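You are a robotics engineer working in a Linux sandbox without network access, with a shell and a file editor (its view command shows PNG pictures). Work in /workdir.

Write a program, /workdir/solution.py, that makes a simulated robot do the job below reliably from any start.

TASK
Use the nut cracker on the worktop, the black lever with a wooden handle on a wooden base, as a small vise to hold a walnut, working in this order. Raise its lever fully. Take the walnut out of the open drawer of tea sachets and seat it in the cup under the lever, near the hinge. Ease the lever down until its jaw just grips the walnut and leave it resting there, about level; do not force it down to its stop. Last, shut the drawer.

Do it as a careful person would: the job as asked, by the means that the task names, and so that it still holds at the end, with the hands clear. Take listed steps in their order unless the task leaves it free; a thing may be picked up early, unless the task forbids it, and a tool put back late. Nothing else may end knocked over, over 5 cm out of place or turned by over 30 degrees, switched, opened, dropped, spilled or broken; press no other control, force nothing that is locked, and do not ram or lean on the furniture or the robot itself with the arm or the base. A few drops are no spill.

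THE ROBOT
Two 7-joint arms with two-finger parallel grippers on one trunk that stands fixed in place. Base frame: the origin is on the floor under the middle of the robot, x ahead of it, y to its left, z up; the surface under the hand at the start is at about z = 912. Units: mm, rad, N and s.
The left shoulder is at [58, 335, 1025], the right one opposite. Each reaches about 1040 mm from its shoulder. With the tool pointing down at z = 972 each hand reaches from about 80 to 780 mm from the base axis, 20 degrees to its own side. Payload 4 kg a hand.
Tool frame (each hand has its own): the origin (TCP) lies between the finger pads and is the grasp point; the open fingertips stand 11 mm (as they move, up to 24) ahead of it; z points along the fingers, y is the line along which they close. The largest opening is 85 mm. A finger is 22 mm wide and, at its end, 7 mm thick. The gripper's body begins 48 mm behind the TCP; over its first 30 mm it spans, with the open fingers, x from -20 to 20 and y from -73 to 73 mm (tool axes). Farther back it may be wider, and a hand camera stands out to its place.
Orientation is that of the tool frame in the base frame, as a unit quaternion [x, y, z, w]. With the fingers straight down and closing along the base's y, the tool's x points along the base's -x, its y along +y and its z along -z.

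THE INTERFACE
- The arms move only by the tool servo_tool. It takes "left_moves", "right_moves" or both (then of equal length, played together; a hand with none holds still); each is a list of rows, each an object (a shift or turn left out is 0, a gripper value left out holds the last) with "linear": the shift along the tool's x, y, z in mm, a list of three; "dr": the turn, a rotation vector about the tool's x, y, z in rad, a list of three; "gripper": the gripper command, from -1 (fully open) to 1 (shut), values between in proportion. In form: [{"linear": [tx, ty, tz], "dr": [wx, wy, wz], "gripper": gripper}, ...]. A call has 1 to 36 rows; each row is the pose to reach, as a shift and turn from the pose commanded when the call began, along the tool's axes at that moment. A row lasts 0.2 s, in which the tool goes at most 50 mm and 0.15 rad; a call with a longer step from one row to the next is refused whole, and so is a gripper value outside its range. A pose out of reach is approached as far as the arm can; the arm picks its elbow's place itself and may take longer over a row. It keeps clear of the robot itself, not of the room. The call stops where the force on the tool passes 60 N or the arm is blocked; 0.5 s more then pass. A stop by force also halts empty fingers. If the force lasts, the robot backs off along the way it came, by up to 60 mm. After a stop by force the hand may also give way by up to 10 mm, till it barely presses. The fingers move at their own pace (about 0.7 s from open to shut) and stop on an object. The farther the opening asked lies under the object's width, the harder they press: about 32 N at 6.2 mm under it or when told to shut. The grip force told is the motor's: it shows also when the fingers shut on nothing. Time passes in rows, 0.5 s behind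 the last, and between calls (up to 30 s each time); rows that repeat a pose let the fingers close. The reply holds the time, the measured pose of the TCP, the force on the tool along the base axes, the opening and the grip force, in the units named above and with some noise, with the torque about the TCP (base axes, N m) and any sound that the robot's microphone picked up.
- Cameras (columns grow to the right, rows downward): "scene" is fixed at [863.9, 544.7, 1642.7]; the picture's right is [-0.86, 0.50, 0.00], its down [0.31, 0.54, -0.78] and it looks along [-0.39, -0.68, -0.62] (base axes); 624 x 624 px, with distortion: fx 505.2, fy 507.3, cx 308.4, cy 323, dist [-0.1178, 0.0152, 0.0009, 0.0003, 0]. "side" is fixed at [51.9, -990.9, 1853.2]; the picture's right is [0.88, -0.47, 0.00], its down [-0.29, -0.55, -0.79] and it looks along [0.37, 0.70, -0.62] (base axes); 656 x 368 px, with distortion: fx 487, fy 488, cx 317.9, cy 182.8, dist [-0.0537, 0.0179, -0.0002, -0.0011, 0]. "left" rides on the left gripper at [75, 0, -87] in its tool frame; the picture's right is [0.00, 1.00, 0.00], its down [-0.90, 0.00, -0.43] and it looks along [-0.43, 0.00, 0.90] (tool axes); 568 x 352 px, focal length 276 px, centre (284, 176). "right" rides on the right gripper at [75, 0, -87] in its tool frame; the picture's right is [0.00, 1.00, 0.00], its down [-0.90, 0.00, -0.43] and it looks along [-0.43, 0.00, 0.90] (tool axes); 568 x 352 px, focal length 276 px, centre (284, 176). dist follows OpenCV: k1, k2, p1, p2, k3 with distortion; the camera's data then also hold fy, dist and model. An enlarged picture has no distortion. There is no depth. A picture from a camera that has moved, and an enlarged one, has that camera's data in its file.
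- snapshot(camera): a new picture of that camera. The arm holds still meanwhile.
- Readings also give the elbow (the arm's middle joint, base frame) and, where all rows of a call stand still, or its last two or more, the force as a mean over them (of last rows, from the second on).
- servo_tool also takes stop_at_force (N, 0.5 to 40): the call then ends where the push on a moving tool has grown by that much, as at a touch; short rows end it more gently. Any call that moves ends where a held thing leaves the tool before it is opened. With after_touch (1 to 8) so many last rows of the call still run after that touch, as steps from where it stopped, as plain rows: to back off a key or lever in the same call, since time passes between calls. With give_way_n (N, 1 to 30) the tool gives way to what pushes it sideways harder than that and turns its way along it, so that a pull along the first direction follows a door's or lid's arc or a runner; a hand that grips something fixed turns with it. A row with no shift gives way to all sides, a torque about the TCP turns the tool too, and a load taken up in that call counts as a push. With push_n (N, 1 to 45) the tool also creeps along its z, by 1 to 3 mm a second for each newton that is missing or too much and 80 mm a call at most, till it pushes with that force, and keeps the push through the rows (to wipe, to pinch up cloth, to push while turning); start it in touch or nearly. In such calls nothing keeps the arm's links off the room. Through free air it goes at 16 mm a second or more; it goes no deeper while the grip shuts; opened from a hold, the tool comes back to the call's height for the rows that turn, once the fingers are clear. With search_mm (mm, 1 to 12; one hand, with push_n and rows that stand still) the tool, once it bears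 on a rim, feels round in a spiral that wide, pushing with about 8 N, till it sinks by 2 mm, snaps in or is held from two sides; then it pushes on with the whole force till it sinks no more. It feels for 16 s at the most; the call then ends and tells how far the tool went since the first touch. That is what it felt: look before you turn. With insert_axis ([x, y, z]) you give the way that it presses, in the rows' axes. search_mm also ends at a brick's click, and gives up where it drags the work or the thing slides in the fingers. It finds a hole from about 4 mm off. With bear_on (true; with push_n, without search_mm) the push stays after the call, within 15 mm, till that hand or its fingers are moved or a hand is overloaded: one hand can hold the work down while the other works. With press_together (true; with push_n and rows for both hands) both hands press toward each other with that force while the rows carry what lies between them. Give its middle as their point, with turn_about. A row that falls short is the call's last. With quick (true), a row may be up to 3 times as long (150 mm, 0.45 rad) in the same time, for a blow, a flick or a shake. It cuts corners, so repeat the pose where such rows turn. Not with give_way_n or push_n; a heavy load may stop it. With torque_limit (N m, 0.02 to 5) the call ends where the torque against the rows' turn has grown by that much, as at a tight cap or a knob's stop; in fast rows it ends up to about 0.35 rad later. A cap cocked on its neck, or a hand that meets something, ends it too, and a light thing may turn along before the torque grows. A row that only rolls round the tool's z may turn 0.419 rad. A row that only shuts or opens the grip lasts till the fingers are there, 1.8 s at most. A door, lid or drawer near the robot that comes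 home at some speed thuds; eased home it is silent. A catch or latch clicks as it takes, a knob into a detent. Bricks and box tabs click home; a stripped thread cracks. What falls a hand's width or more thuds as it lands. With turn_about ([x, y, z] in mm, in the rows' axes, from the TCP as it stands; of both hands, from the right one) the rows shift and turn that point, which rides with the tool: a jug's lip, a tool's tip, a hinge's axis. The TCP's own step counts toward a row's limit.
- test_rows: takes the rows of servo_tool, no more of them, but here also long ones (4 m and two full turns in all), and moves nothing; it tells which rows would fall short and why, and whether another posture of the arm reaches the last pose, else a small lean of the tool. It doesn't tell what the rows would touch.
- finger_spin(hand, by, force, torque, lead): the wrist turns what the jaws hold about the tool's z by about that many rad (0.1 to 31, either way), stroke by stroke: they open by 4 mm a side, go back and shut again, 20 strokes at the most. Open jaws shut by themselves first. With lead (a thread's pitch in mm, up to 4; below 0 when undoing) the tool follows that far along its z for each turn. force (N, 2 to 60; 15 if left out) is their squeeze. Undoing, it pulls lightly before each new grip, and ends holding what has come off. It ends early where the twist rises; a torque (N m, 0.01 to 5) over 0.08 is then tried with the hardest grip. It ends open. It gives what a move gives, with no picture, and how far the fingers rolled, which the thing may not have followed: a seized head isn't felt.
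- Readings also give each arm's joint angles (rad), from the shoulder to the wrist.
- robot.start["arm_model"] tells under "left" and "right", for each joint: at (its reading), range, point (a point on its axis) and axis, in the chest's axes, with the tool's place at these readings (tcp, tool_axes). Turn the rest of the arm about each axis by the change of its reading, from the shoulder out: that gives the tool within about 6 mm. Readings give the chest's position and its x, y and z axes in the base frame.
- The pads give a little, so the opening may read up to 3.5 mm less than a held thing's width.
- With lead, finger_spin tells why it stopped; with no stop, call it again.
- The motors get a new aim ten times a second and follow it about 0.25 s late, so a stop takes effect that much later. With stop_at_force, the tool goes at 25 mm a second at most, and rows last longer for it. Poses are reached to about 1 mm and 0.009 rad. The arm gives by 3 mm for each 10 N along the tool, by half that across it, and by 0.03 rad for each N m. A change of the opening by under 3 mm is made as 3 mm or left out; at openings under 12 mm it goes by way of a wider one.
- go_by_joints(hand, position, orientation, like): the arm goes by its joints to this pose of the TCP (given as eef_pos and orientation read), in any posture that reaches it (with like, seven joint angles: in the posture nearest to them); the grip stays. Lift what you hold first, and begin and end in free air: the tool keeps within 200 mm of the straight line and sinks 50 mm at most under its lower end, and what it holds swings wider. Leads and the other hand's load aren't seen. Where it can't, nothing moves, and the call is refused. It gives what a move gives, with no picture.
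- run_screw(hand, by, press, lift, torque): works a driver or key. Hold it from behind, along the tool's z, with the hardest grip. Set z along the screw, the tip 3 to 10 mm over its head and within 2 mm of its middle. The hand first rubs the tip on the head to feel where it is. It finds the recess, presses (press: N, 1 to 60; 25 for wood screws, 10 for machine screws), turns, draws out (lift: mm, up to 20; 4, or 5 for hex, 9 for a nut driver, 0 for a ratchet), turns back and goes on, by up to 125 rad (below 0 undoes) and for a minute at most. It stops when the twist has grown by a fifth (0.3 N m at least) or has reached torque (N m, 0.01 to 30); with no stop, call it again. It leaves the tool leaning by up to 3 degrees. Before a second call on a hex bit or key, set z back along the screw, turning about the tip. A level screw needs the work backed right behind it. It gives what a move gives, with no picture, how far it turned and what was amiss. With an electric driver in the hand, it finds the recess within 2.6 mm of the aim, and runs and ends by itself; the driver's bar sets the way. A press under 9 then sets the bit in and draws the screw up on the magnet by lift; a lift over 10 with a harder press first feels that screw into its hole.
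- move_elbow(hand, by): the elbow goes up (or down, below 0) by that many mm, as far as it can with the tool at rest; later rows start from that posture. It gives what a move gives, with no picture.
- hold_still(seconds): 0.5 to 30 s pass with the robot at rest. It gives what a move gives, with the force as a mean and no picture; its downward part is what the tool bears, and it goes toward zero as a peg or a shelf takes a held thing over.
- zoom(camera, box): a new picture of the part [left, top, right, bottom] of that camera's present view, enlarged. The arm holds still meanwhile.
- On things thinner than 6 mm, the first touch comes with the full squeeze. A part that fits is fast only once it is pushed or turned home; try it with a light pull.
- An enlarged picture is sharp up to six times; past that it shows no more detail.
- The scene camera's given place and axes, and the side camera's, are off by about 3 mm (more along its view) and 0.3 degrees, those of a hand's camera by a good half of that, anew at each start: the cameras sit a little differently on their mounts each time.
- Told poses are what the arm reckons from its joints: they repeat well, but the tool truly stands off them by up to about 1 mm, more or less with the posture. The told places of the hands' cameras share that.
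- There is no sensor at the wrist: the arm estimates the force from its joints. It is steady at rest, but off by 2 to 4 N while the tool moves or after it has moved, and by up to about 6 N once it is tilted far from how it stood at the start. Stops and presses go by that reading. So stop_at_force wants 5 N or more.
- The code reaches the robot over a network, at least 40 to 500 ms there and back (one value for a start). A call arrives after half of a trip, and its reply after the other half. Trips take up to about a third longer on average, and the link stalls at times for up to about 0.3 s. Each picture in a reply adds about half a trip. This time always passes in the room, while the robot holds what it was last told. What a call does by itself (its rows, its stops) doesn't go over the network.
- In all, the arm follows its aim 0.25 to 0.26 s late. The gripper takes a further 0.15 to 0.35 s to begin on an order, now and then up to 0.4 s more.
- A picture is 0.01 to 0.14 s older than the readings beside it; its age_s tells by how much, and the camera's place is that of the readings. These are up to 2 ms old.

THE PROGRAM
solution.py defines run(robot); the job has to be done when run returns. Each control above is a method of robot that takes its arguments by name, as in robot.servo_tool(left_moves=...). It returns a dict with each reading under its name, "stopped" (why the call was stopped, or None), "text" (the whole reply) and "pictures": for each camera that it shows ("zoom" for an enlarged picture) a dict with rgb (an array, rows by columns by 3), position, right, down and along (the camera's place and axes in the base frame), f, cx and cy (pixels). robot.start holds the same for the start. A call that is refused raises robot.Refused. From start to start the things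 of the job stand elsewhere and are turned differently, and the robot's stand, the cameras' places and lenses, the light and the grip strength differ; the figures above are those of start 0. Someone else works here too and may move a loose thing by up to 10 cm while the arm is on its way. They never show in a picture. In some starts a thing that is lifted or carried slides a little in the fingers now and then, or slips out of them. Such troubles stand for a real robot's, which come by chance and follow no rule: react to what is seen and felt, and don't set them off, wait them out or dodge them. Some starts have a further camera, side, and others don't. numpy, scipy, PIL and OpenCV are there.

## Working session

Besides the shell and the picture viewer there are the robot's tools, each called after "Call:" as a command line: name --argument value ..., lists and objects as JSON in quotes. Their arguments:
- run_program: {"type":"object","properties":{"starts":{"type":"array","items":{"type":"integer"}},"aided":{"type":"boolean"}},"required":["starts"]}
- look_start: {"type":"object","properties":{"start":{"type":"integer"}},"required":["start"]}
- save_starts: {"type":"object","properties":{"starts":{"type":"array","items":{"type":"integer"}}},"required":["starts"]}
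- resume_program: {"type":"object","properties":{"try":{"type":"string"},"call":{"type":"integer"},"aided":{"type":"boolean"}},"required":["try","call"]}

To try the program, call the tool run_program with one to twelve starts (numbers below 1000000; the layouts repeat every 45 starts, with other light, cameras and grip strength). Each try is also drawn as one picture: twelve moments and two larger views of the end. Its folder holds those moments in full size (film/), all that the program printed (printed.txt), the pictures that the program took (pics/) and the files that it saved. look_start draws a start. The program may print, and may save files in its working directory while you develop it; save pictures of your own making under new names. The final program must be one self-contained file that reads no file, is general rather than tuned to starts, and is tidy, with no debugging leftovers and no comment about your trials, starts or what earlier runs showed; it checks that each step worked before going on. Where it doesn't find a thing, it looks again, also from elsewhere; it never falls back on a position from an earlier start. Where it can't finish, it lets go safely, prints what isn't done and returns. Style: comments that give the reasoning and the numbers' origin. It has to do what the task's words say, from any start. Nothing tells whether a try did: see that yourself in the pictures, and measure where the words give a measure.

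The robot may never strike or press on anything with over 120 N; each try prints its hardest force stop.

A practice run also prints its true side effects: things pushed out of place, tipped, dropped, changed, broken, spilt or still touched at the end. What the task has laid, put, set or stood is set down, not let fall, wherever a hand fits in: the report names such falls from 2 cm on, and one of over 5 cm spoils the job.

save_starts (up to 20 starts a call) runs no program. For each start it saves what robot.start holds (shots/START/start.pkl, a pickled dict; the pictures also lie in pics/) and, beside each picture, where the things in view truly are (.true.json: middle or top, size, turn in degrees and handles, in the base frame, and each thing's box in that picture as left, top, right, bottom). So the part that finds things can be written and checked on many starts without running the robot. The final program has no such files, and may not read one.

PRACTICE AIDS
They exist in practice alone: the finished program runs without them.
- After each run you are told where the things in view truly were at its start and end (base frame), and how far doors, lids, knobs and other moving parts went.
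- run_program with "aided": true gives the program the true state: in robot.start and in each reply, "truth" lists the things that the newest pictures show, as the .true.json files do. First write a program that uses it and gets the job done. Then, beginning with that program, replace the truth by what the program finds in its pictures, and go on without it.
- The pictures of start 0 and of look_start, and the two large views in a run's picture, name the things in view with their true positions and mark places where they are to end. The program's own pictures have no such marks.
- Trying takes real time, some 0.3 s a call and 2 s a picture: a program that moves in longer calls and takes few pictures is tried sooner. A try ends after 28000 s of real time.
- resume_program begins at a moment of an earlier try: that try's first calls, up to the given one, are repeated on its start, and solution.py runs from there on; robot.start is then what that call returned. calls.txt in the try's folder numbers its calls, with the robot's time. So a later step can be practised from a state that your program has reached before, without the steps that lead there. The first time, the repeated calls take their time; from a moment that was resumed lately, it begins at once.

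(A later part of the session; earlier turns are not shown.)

Call:
run_program --starts '[185,147,148,150,151,152,153,154,155,156,157,158]'

```text
start 185: the program ran to its end; ended at 274 s after 125 calls; force stops 0; side effects: none; picture: runs/031_start185/film.png
truly, at the start (base frame, mm): nut cracker lever middle [609.0, -326.0, 961.0], turned to -6.0 degrees (shut -6.0, open 80.0); walnut middle [761.0, 206.0, 766.0], turned -111.0 degrees; nut cracker cup top [673.0, -390.0, 935.0], turned -135.0 degrees; toaster drawer middle [705.0, 138.0, 771.0], slid to 250.0 (shut 0.0, open 340.0)
truly, at the end (base frame, mm): nut cracker lever middle [609.0, -326.0, 974.0], turned to -0.4 degrees (shut -6.0, open 80.0); walnut middle [672.0, -390.0, 951.0], turned 158.0 degrees; nut cracker cup top [674.0, -391.0, 935.0], turned -135.0 degrees; toaster drawer middle [882.0, -38.0, 771.0], slid to -0.0 (shut 0.0, open 340.0); tea sachet middle [759.0, -16.0, 749.0], turned -132.0 degrees; tea sachet middle [810.0, 35.0, 749.0], turned -135.0 degrees; tea sachet middle [859.0, 87.0, 749.0], turned -134.0 degrees; tea sachet middle [815.0, -74.0, 749.0], turned -131.0 degrees
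truly, parts that move: nut cracker lever turns from -6 (shut) to 80 (open) degrees: -6 at the start, -6 to 80 on the way, -0.4 at the end; toaster drawer slides from 0 (shut) to 340 (open) mm: 250 at the start, -0 to 250 on the way, -0 at the end; dishwasher quick button slides from 0 (shut) to 2 (open) mm: -0 at the start, -0 to -0 on the way, -0 at the end; dishwasher normal button slides from 0 (shut) to 2 (open) mm: -0 at the start, -0 to -0 on the way, -0 at the end; dishwasher heavy button slides from 0 (shut) to 2 (open) mm: -0 at the start, -0 to -0 on the way, -0 at the end; dishwasher cancel button slides from 0 (shut) to 2 (open) mm: -0 at the start, -0 to -0 on the way, -0 at the end; dishwasher start button slides from 0 (shut) to 2 (open) mm: -0 at the start, -0 to -0 on the way, -0 at the end; browning dial turns from 0 (shut) to 180 (open) degrees: 90 at the start, 90 to 90 on the way, 90 at the end
Done: the lever rests on the walnut at -0.7 degrees, and the drawer is shut.

start 147: the program ran to its end; ended at 310 s after 130 calls; force stops 0; side effects: none; picture: runs/031_start147/film.png
truly, at the start (base frame, mm): nut cracker lever middle [597.0, -234.0, 961.0], turned to -6.0 degrees (shut -6.0, open 80.0); walnut middle [735.0, 229.0, 766.0], turned -66.0 degrees; nut cracker cup top [661.0, -298.0, 935.0], turned -135.0 degrees; toaster drawer middle [705.0, 138.0, 771.0], slid to 250.0 (shut 0.0, open 340.0)
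truly, at the end (base frame, mm): nut cracker lever middle [597.0, -233.0, 974.0], turned to -0.4 degrees (shut -6.0, open 80.0); walnut middle [663.0, -299.0, 951.0], turned -158.0 degrees; nut cracker cup top [661.0, -298.0, 935.0], turned -135.0 degrees; toaster drawer middle [882.0, -38.0, 771.0], slid to -0.0 (shut 0.0, open 340.0); tea sachet middle [760.0, -17.0, 749.0], turned -132.0 degrees; tea sachet middle [812.0, 33.0, 749.0], turned -135.0 degrees; tea sachet middle [862.0, 83.0, 749.0], turned -134.0 degrees; tea sachet middle [816.0, -75.0, 749.0], turned -131.0 degrees
truly, parts that move: nut cracker lever turns from -6 (shut) to 80 (open) degrees: -6 at the start, -6 to 80 on the way, -0.4 at the end; toaster drawer slides from 0 (shut) to 340 (open) mm: 250 at the start, -0 to 250 on the way, -0 at the end; dishwasher normal button slides from 0 (shut) to 2 (open) mm: -0 at the start, -0 to -0 on the way, -0 at the end; dishwasher quick button slides from 0 (shut) to 2 (open) mm: -0 at the start, -0 to -0 on the way, -0 at the end; dishwasher heavy button slides from 0 (shut) to 2 (open) mm: -0 at the start, -0 to -0 on the way, -0 at the end; dishwasher cancel button slides from 0 (shut) to 2 (open) mm: -0 at the start, -0 to -0 on the way, -0 at the end; dishwasher start button slides from 0 (shut) to 2 (open) mm: -0 at the start, -0 to -0 on the way, -0 at the end; browning dial turns from 0 (shut) to 180 (open) degrees: 90 at the start, 90 to 90 on the way, 90 at the end
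Done: the lever rests on the walnut at -0.7 degrees, and the drawer is shut.

start 148: the program ran to its end; ended at 276 s after 123 calls; force stops 0; side effects: none; picture: runs/031_start148/film.png
truly, at the start (base frame, mm): nut cracker lever middle [618.0, -335.0, 961.0], turned to -6.0 degrees (shut -6.0, open 80.0); walnut middle [704.0, 161.0, 766.0], turned 60.0 degrees; nut cracker cup top [682.0, -399.0, 935.0], turned -135.0 degrees; toaster drawer middle [705.0, 138.0, 771.0], slid to 250.0 (shut 0.0, open 340.0)
truly, at the end (base frame, mm): nut cracker lever middle [618.0, -335.0, 974.0], turned to -0.4 degrees (shut -6.0, open 80.0); walnut middle [683.0, -402.0, 951.0], turned 23.0 degrees; nut cracker cup top [682.0, -400.0, 935.0], turned -135.0 degrees; toaster drawer middle [882.0, -38.0, 771.0], slid to -0.0 (shut 0.0, open 340.0); tea sachet middle [761.0, -18.0, 749.0], turned -132.0 degrees; tea sachet middle [813.0, 31.0, 749.0], turned -135.0 degrees; tea sachet middle [860.0, 85.0, 749.0], turned -134.0 degrees; tea sachet middle [818.0, -78.0, 749.0], turned -131.0 degrees
truly, parts that move: nut cracker lever turns from -6 (shut) to 80 (open) degrees: -6 at the start, -6 to 80 on the way, -0.4 at the end; toaster drawer slides from 0 (shut) to 340 (open) mm: 250 at the start, -0 to 250 on the way, -0 at the end; dishwasher quick button slides from 0 (shut) to 2 (open) mm: -0 at the start, -0 to -0 on the way, -0 at the end; dishwasher normal button slides from 0 (shut) to 2 (open) mm: -0 at the start, -0 to -0 on the way, -0 at the end; dishwasher heavy button slides from 0 (shut) to 2 (open) mm: -0 at the start, -0 to -0 on the way, -0 at the end; dishwasher cancel button slides from 0 (shut) to 2 (open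) mm: -0 at the start, -0 to -0 on the way, -0 at the end; dishwasher start button slides from 0 (shut) to 2 (open) mm: -0 at the start, -0 to -0 on the way, -0 at the end; toaster cancel button slides from 0 (shut) to 2 (open) mm: -0 at the start, -0 to -0 on the way, -0 at the end
Done: the lever rests on the walnut at -0.8 degrees, and the drawer is shut.

start 150: the program ran to its end; ended at 288 s after 128 calls; force stops 0; side effects: none; picture: runs/031_start150/film.png
truly, at the start (base frame, mm): nut cracker lever middle [500.0, -331.0, 961.0], turned to -6.0 degrees (shut -6.0, open 80.0); walnut middle [687.0, 163.0, 766.0], turned 25.0 degrees; nut cracker cup top [564.0, -395.0, 935.0], turned -135.0 degrees; toaster drawer middle [705.0, 138.0, 771.0], slid to 250.0 (shut 0.0, open 340.0); nut cracker middle [514.0, -345.0, 950.0], turned -135.0 degrees
truly, at the end (base frame, mm): nut cracker lever middle [499.0, -330.0, 974.0], turned to -0.5 degrees (shut -6.0, open 80.0); walnut middle [564.0, -386.0, 951.0], turned 10.0 degrees; nut cracker cup top [564.0, -395.0, 935.0], turned -135.0 degrees; toaster drawer middle [882.0, -38.0, 771.0], slid to -0.0 (shut 0.0, open 340.0); tea sachet middle [761.0, -18.0, 749.0], turned -132.0 degrees; tea sachet middle [812.0, 33.0, 749.0], turned -135.0 degrees; tea sachet middle [861.0, 85.0, 749.0], turned -134.0 degrees; dishwasher heavy button middle [459.0, -183.0, 806.0], slid to -0.0 (shut 0.0, open 2.0); dishwasher normal button middle [431.0, -211.0, 806.0], slid to -0.0 (shut 0.0, open 2.0); tea sachet middle [817.0, -77.0, 749.0], turned -131.0 degrees
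truly, parts that move: nut cracker lever turns from -6 (shut) to 80 (open) degrees: -6 at the start, -6 to 80 on the way, -0.5 at the end; toaster drawer slides from 0 (shut) to 340 (open) mm: 250 at the start, -0 to 250 on the way, -0 at the end; dishwasher quick button slides from 0 (shut) to 2 (open) mm: -0 at the start, -0 to -0 on the way, -0 at the end; dishwasher cancel button slides from 0 (shut) to 2 (open) mm: -0 at the start, -0 to -0 on the way, -0 at the end; dishwasher normal button slides from 0 (shut) to 2 (open) mm: -0 at the start, -0 to -0 on the way, -0 at the end; dishwasher start button slides from 0 (shut) to 2 (open) mm: -0 at the start, -0 to -0 on the way, -0 at the end; dishwasher heavy button slides from 0 (shut) to 2 (open) mm: -0 at the start, -0 to -0 on the way, -0 at the end; toaster cancel button slides from 0 (shut) to 2 (open) mm: -0 at the start, -0 to -0 on the way, -0 at the end
Done: the lever rests on the walnut at -0.5 degrees, and the drawer is shut.

start 151: the program ran to its end; ended at 278 s after 124 calls; force stops 0; side effects: none; picture: runs/031_start151/film.png
truly, at the start (base frame, mm): nut cracker lever middle [632.0, -349.0, 961.0], turned to -6.0 degrees (shut -6.0, open 80.0); walnut middle [678.0, 162.0, 766.0], turned 86.0 degrees; nut cracker cup top [696.0, -413.0, 935.0], turned -135.0 degrees; toaster drawer middle [705.0, 138.0, 771.0], slid to 250.0 (shut 0.0, open 340.0)
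truly, at the end (base frame, mm): nut cracker lever middle [631.0, -348.0, 974.0], turned to -0.5 degrees (shut -6.0, open 80.0); walnut middle [687.0, -413.0, 951.0], turned 59.0 degrees; nut cracker cup top [695.0, -413.0, 935.0], turned -135.0 degrees; toaster drawer middle [882.0, -38.0, 771.0], slid to -0.0 (shut 0.0, open 340.0); tea sachet middle [765.0, -22.0, 749.0], turned -131.0 degrees; tea sachet middle [815.0, 29.0, 749.0], turned -137.0 degrees; tea sachet middle [864.0, 81.0, 749.0], turned -132.0 degrees; dishwasher heavy button middle [459.0, -183.0, 806.0], slid to -0.0 (shut 0.0, open 2.0); dishwasher normal button middle [431.0, -211.0, 806.0], slid to -0.0 (shut 0.0, open 2.0)
truly, parts that move: nut cracker lever turns from -6 (shut) to 80 (open) degrees: -6 at the start, -6 to 80 on the way, -0.5 at the end; toaster drawer slides from 0 (shut) to 340 (open) mm: 250 at the start, -0 to 250 on the way, -0 at the end; dishwasher quick button slides from 0 (shut) to 2 (open) mm: -0 at the start, -0 to -0 on the way, -0 at the end; dishwasher normal button slides from 0 (shut) to 2 (open) mm: -0 at the start, -0 to -0 on the way, -0 at the end; dishwasher cancel button slides from 0 (shut) to 2 (open) mm: -0 at the start, -0 to -0 on the way, -0 at the end; dishwasher heavy button slides from 0 (shut) to 2 (open) mm: -0 at the start, -0 to -0 on the way, -0 at the end; dishwasher start button slides from 0 (shut) to 2 (open) mm: -0 at the start, -0 to -0 on the way, -0 at the end; browning dial turns from 0 (shut) to 180 (open) degrees: 90 at the start, 90 to 90 on the way, 90 at the end
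Done: the lever rests on the walnut at -1.2 degrees, and the drawer is shut.

start 152: the program ran to its end; ended at 309 s after 123 calls; force stops 0; side effects: none; picture: runs/031_start152/film.png
truly, at the start (base frame, mm): nut cracker lever middle [666.0, -383.0, 961.0], turned to -6.0 degrees (shut -6.0, open 80.0); walnut middle [687.0, 170.0, 766.0], turned -79.0 degrees; nut cracker cup top [730.0, -447.0, 935.0], turned -135.0 degrees; toaster drawer middle [705.0, 138.0, 771.0], slid to 250.0 (shut 0.0, open 340.0)
truly, at the end (base frame, mm): nut cracker lever middle [666.0, -382.0, 974.0], turned to -0.5 degrees (shut -6.0, open 80.0); walnut middle [725.0, -440.0, 951.0], turned -120.0 degrees; nut cracker cup top [731.0, -446.0, 935.0], turned -135.0 degrees; toaster drawer middle [882.0, -38.0, 771.0], slid to -0.0 (shut 0.0, open 340.0); tea sachet middle [760.0, -17.0, 749.0], turned -132.0 degrees; tea sachet middle [812.0, 32.0, 749.0], turned -135.0 degrees; tea sachet middle [863.0, 82.0, 749.0], turned -134.0 degrees; dishwasher heavy button middle [459.0, -183.0, 806.0], slid to -0.0 (shut 0.0, open 2.0); dishwasher normal button middle [431.0, -211.0, 806.0], slid to -0.0 (shut 0.0, open 2.0); tea sachet middle [816.0, -76.0, 749.0], turned -131.0 degrees
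truly, parts that move: nut cracker lever turns from -6 (shut) to 80 (open) degrees: -6 at the start, -6 to 80 on the way, -0.5 at the end; toaster drawer slides from 0 (shut) to 340 (open) mm: 250 at the start, -0 to 250 on the way, -0 at the end; dishwasher quick button slides from 0 (shut) to 2 (open) mm: -0 at the start, -0 to -0 on the way, -0 at the end; dishwasher normal button slides from 0 (shut) to 2 (open) mm: -0 at the start, -0 to -0 on the way, -0 at the end; dishwasher cancel button slides from 0 (shut) to 2 (open) mm: -0 at the start, -0 to -0 on the way, -0 at the end; dishwasher heavy button slides from 0 (shut) to 2 (open) mm: -0 at the start, -0 to -0 on the way, -0 at the end; dishwasher start button slides from 0 (shut) to 2 (open) mm: -0 at the start, -0 to -0 on the way, -0 at the end; browning dial turns from 0 (shut) to 180 (open) degrees: 90 at the start, 90 to 90 on the way, 90 at the end
Done: the lever rests on the walnut at -0.9 degrees, and the drawer is shut.

start 153: the program ran to its end; ended at 316 s after 124 calls; force stops 0; side effects: none; picture: runs/031_start153/film.png
truly, at the start (base frame, mm): nut cracker lever middle [613.0, -330.0, 961.0], turned to -6.0 degrees (shut -6.0, open 80.0); walnut middle [737.0, 200.0, 766.0], turned -101.0 degrees; nut cracker cup top [677.0, -394.0, 935.0], turned -135.0 degrees; toaster drawer middle [705.0, 138.0, 771.0], slid to 250.0 (shut 0.0, open 340.0)
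truly, at the end (base frame, mm): nut cracker lever middle [612.0, -330.0, 974.0], turned to -0.4 degrees (shut -6.0, open 80.0); walnut middle [676.0, -396.0, 951.0], turned -164.0 degrees; nut cracker cup top [677.0, -395.0, 935.0], turned -135.0 degrees; toaster drawer middle [882.0, -38.0, 771.0], slid to -0.0 (shut 0.0, open 340.0); tea sachet middle [763.0, -20.0, 749.0], turned -132.0 degrees; tea sachet middle [811.0, 34.0, 749.0], turned -135.0 degrees; tea sachet middle [860.0, 86.0, 749.0], turned -134.0 degrees
truly, parts that move: nut cracker lever turns from -6 (shut) to 80 (open) degrees: -6 at the start, -6 to 80 on the way, -0.4 at the end; toaster drawer slides from 0 (shut) to 340 (open) mm: 250 at the start, -0 to 250 on the way, -0 at the end; dishwasher quick button slides from 0 (shut) to 2 (open) mm: -0 at the start, -0 to -0 on the way, -0 at the end; dishwasher cancel button slides from 0 (shut) to 2 (open) mm: -0 at the start, -0 to -0 on the way, -0 at the end; dishwasher normal button slides from 0 (shut) to 2 (open) mm: -0 at the start, -0 to -0 on the way, -0 at the end; dishwasher heavy button slides from 0 (shut) to 2 (open) mm: -0 at the start, -0 to -0 on the way, -0 at the end; dishwasher start button slides from 0 (shut) to 2 (open) mm: -0 at the start, -0 to -0 on the way, -0 at the end; browning dial turns from 0 (shut) to 180 (open) degrees: 90 at the start, 90 to 90 on the way, 90 at the end
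Done: the lever rests on the walnut at -0.8 degrees, and the drawer is shut.

start 154: the program ran to its end; ended at 289 s after 129 calls; force stops 0; side effects: none; picture: runs/031_start154/film.png
truly, at the start (base frame, mm): nut cracker lever middle [622.0, -208.0, 961.0], turned to -6.0 degrees (shut -6.0, open 80.0); walnut middle [694.0, 136.0, 766.0], turned 50.0 degrees; nut cracker cup top [687.0, -272.0, 935.0], turned -135.0 degrees; toaster drawer middle [705.0, 138.0, 771.0], slid to 250.0 (shut 0.0, open 340.0)
truly, at the end (base frame, mm): nut cracker lever middle [622.0, -206.0, 974.0], turned to -0.2 degrees (shut -6.0, open 80.0); walnut middle [683.0, -264.0, 951.0], turned 19.0 degrees; nut cracker cup top [686.0, -271.0, 935.0], turned -135.0 degrees; toaster drawer middle [882.0, -38.0, 771.0], slid to -0.0 (shut 0.0, open 340.0); tea sachet middle [763.0, -21.0, 749.0], turned -132.0 degrees; tea sachet middle [815.0, 30.0, 749.0], turned -135.0 degrees; tea sachet middle [864.0, 82.0, 749.0], turned -134.0 degrees; nut cracker middle [636.0, -221.0, 950.0], turned -135.0 degrees
truly, parts that move: nut cracker lever turns from -6 (shut) to 80 (open) degrees: -6 at the start, -6 to 80 on the way, -0.2 at the end; toaster drawer slides from 0 (shut) to 340 (open) mm: 250 at the start, -0 to 250 on the way, -0 at the end; dishwasher normal button slides from 0 (shut) to 2 (open) mm: -0 at the start, -0 to -0 on the way, -0 at the end; dishwasher quick button slides from 0 (shut) to 2 (open) mm: -0 at the start, -0 to -0 on the way, -0 at the end; dishwasher heavy button slides from 0 (shut) to 2 (open) mm: -0 at the start, -0 to -0 on the way, -0 at the end; dishwasher cancel button slides from 0 (shut) to 2 (open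) mm: -0 at the start, -0 to -0 on the way, -0 at the end; browning dial turns from 0 (shut) to 180 (open) degrees: 90 at the start, 90 to 90 on the way, 90 at the end; microwave pizza key slides from 0 (shut) to 2 (open) mm: -0 at the start, -0 to -0 on the way, -0 at the end
Done: the lever rests on the walnut at -0.5 degrees, and the drawer is shut.

start 155: the program ran to its end; ended at 346 s after 129 calls; force stops 0; side effects: none; picture: runs/031_start155/film.png
truly, at the start (base frame, mm): nut cracker lever middle [536.0, -253.0, 961.0], turned to -6.0 degrees (shut -6.0, open 80.0); walnut middle [785.0, 170.0, 766.0], turned 178.0 degrees; nut cracker cup top [600.0, -317.0, 935.0], turned -135.0 degrees; toaster drawer middle [705.0, 138.0, 771.0], slid to 250.0 (shut 0.0, open 340.0); nut cracker middle [550.0, -267.0, 950.0], turned -135.0 degrees
truly, at the end (base frame, mm): nut cracker lever middle [535.0, -252.0, 974.0], turned to -0.6 degrees (shut -6.0, open 80.0); walnut middle [593.0, -321.0, 951.0], turned 120.0 degrees; nut cracker cup top [600.0, -317.0, 935.0], turned -135.0 degrees; toaster drawer middle [882.0, -38.0, 771.0], slid to -0.0 (shut 0.0, open 340.0); tea sachet middle [760.0, -17.0, 749.0], turned -132.0 degrees; tea sachet middle [812.0, 33.0, 749.0], turned -135.0 degrees; tea sachet middle [861.0, 85.0, 749.0], turned -134.0 degrees; dishwasher heavy button middle [459.0, -183.0, 806.0], slid to -0.0 (shut 0.0, open 2.0); tea sachet middle [816.0, -76.0, 749.0], turned -131.0 degrees
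truly, parts that move: nut cracker lever turns from -6 (shut) to 80 (open) degrees: -6 at the start, -6 to 80 on the way, -0.6 at the end; toaster drawer slides from 0 (shut) to 340 (open) mm: 250 at the start, -0 to 250 on the way, -0 at the end; dishwasher quick button slides from 0 (shut) to 2 (open) mm: -0 at the start, -0 to -0 on the way, -0 at the end; dishwasher normal button slides from 0 (shut) to 2 (open) mm: -0 at the start, -0 to -0 on the way, -0 at the end; dishwasher heavy button slides from 0 (shut) to 2 (open) mm: -0 at the start, -0 to -0 on the way, -0 at the end; dishwasher cancel button slides from 0 (shut) to 2 (open) mm: -0 at the start, -0 to -0 on the way, -0 at the end; dishwasher start button slides from 0 (shut) to 2 (open) mm: -0 at the start, -0 to -0 on the way, -0 at the end; browning dial turns from 0 (shut) to 180 (open) degrees: 90 at the start, 90 to 90 on the way, 90 at the end
Done: the lever rests on the walnut at -0.2 degrees, and the drawer is shut.

start 156: the program ran to its end; ended at 269 s after 128 calls; force stops 0; side effects: none; picture: runs/031_start156/film.png
truly, at the start (base frame, mm): nut cracker lever middle [604.0, -297.0, 961.0], turned to -6.0 degrees (shut -6.0, open 80.0); walnut middle [673.0, 81.0, 766.0], turned -116.0 degrees; nut cracker cup top [668.0, -361.0, 935.0], turned -135.0 degrees; toaster drawer middle [705.0, 68.0, 771.0], slid to 250.0 (shut 0.0, open 340.0); tea sachet middle [576.0, 96.0, 749.0], turned -132.0 degrees; tea sachet middle [627.0, 147.0, 749.0], turned -135.0 degrees; tea sachet middle [676.0, 199.0, 749.0], turned -134.0 degrees; tea sachet middle [632.0, 38.0, 749.0], turned -131.0 degrees
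truly, at the end (base frame, mm): nut cracker lever middle [605.0, -297.0, 974.0], turned to -0.4 degrees (shut -6.0, open 80.0); walnut middle [672.0, -363.0, 951.0], turned -123.0 degrees; nut cracker cup top [669.0, -361.0, 935.0], turned -135.0 degrees; toaster drawer middle [882.0, -109.0, 771.0], slid to -0.0 (shut 0.0, open 340.0); tea sachet middle [754.0, -82.0, 749.0], turned -132.0 degrees; tea sachet middle [805.0, -31.0, 749.0], turned -135.0 degrees; tea sachet middle [854.0, 21.0, 749.0], turned -134.0 degrees; dishwasher heavy button middle [459.0, -254.0, 806.0], slid to -0.0 (shut 0.0, open 2.0); tea sachet middle [810.0, -140.0, 749.0], turned -131.0 degrees; nut cracker middle [619.0, -312.0, 950.0], turned -135.0 degrees; dishwasher normal button middle [431.0, -282.0, 806.0], slid to -0.0 (shut 0.0, open 2.0); tea sachet middle [863.0, -89.0, 749.0], turned -132.0 degrees
truly, parts that move: nut cracker lever turns from -6 (shut) to 80 (open) degrees: -6 at the start, -6 to 80 on the way, -0.4 at the end; toaster drawer slides from 0 (shut) to 340 (open) mm: 250 at the start, -0 to 250 on the way, -0 at the end; dishwasher normal button slides from 0 (shut) to 2 (open) mm: -0 at the start, -0 to -0 on the way, -0 at the end; dishwasher quick button slides from 0 (shut) to 2 (open) mm: -0 at the start, -0 to -0 on the way, -0 at the end; dishwasher heavy button slides from 0 (shut) to 2 (open) mm: -0 at the start, -0 to -0 on the way, -0 at the end; dishwasher cancel button slides from 0 (shut) to 2 (open) mm: -0 at the start, -0 to -0 on the way, -0 at the end; dishwasher start button slides from 0 (shut) to 2 (open) mm: -0 at the start, -0 to -0 on the way, -0 at the end; browning dial turns from 0 (shut) to 180 (open) degrees: 90 at the start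, 90 to 90 on the way, 90 at the end
Done: the lever rests on the walnut at -0.4 degrees, and the drawer is shut.

start 157: the program ran to its end; ended at 286 s after 124 calls; force stops 0; side effects: none; picture: runs/031_start157/film.png
truly, at the start (base frame, mm): nut cracker lever middle [637.0, -354.0, 961.0], turned to -6.0 degrees (shut -6.0, open 80.0); walnut middle [705.0, 152.0, 766.0], turned 140.0 degrees; nut cracker cup top [701.0, -418.0, 935.0], turned -135.0 degrees; toaster drawer middle [705.0, 138.0, 771.0], slid to 250.0 (shut 0.0, open 340.0)
truly, at the end (base frame, mm): nut cracker lever middle [636.0, -354.0, 974.0], turned to -0.4 degrees (shut -6.0, open 80.0); walnut middle [699.0, -417.0, 951.0], turned 118.0 degrees; nut cracker cup top [701.0, -418.0, 935.0], turned -135.0 degrees; toaster drawer middle [882.0, -38.0, 771.0], slid to -0.0 (shut 0.0, open 340.0); tea sachet middle [763.0, -20.0, 749.0], turned -132.0 degrees; tea sachet middle [814.0, 31.0, 749.0], turned -135.0 degrees; tea sachet middle [863.0, 83.0, 749.0], turned -134.0 degrees; dishwasher heavy button middle [459.0, -183.0, 806.0], slid to -0.0 (shut 0.0, open 2.0); dishwasher normal button middle [431.0, -211.0, 806.0], slid to -0.0 (shut 0.0, open 2.0); tea sachet middle [819.0, -78.0, 749.0], turned -131.0 degrees
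truly, parts that move: nut cracker lever turns from -6 (shut) to 80 (open) degrees: -6 at the start, -6 to 80 on the way, -0.4 at the end; toaster drawer slides from 0 (shut) to 340 (open) mm: 250 at the start, -0 to 250 on the way, -0 at the end; dishwasher quick button slides from 0 (shut) to 2 (open) mm: -0 at the start, -0 to -0 on the way, -0 at the end; dishwasher normal button slides from 0 (shut) to 2 (open) mm: -0 at the start, -0 to -0 on the way, -0 at the end; dishwasher cancel button slides from 0 (shut) to 2 (open) mm: -0 at the start, -0 to -0 on the way, -0 at the end; dishwasher heavy button slides from 0 (shut) to 2 (open) mm: -0 at the start, -0 to -0 on the way, -0 at the end; dishwasher start button slides from 0 (shut) to 2 (open) mm: -0 at the start, -0 to -0 on the way, -0 at the end; browning dial turns from 0 (shut) to 180 (open) degrees: 90 at the start, 90 to 90 on the way, 90 at the end
Done: the lever rests on the walnut at -0.7 degrees, and the drawer is shut.

start 158: the program ran to its end; ended at 299 s after 134 calls; force stops 0; side effects: none; picture: runs/031_start158/film.png
truly, at the start (base frame, mm): nut cracker lever middle [620.0, -211.0, 961.0], turned to -6.0 degrees (shut -6.0, open 80.0); walnut middle [743.0, 229.0, 766.0], turned -137.0 degrees; nut cracker cup top [684.0, -275.0, 935.0], turned -135.0 degrees; toaster drawer middle [705.0, 138.0, 771.0], slid to 250.0 (shut 0.0, open 340.0)
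truly, at the end (base frame, mm): nut cracker lever middle [621.0, -210.0, 974.0], turned to -0.4 degrees (shut -6.0, open 80.0); walnut middle [683.0, -273.0, 951.0], turned 133.0 degrees; nut cracker cup top [685.0, -275.0, 935.0], turned -135.0 degrees; toaster drawer middle [882.0, -38.0, 771.0], slid to -0.0 (shut 0.0, open 340.0); tea sachet middle [761.0, -18.0, 749.0], turned -132.0 degrees; tea sachet middle [812.0, 33.0, 749.0], turned -135.0 degrees; tea sachet middle [861.0, 85.0, 749.0], turned -134.0 degrees; nut cracker middle [635.0, -225.0, 950.0], turned -135.0 degrees; tea sachet middle [816.0, -75.0, 749.0], turned -131.0 degrees
truly, parts that move: nut cracker lever turns from -6 (shut) to 80 (open) degrees: -6 at the start, -6 to 80 on the way, -0.4 at the end; toaster drawer slides from 0 (shut) to 340 (open) mm: 250 at the start, -0 to 250 on the way, -0 at the end; dishwasher normal button slides from 0 (shut) to 2 (open) mm: -0 at the start, -0 to -0 on the way, -0 at the end; dishwasher heavy button slides from 0 (shut) to 2 (open) mm: -0 at the start, -0 to -0 on the way, -0 at the end; dishwasher quick button slides from 0 (shut) to 2 (open) mm: -0 at the start, -0 to -0 on the way, -0 at the end; dishwasher cancel button slides from 0 (shut) to 2 (open) mm: -0 at the start, -0 to -0 on the way, -0 at the end; browning dial turns from 0 (shut) to 180 (open) degrees: 90 at the start, 90 to 90 on the way, 90 at the end; microwave pizza key slides from 0 (shut) to 2 (open) mm: -0 at the start, -0 to -0 on the way, -0 at the end
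Done: the lever rests on the walnut at -0.5 degrees, and the drawer is shut.
```

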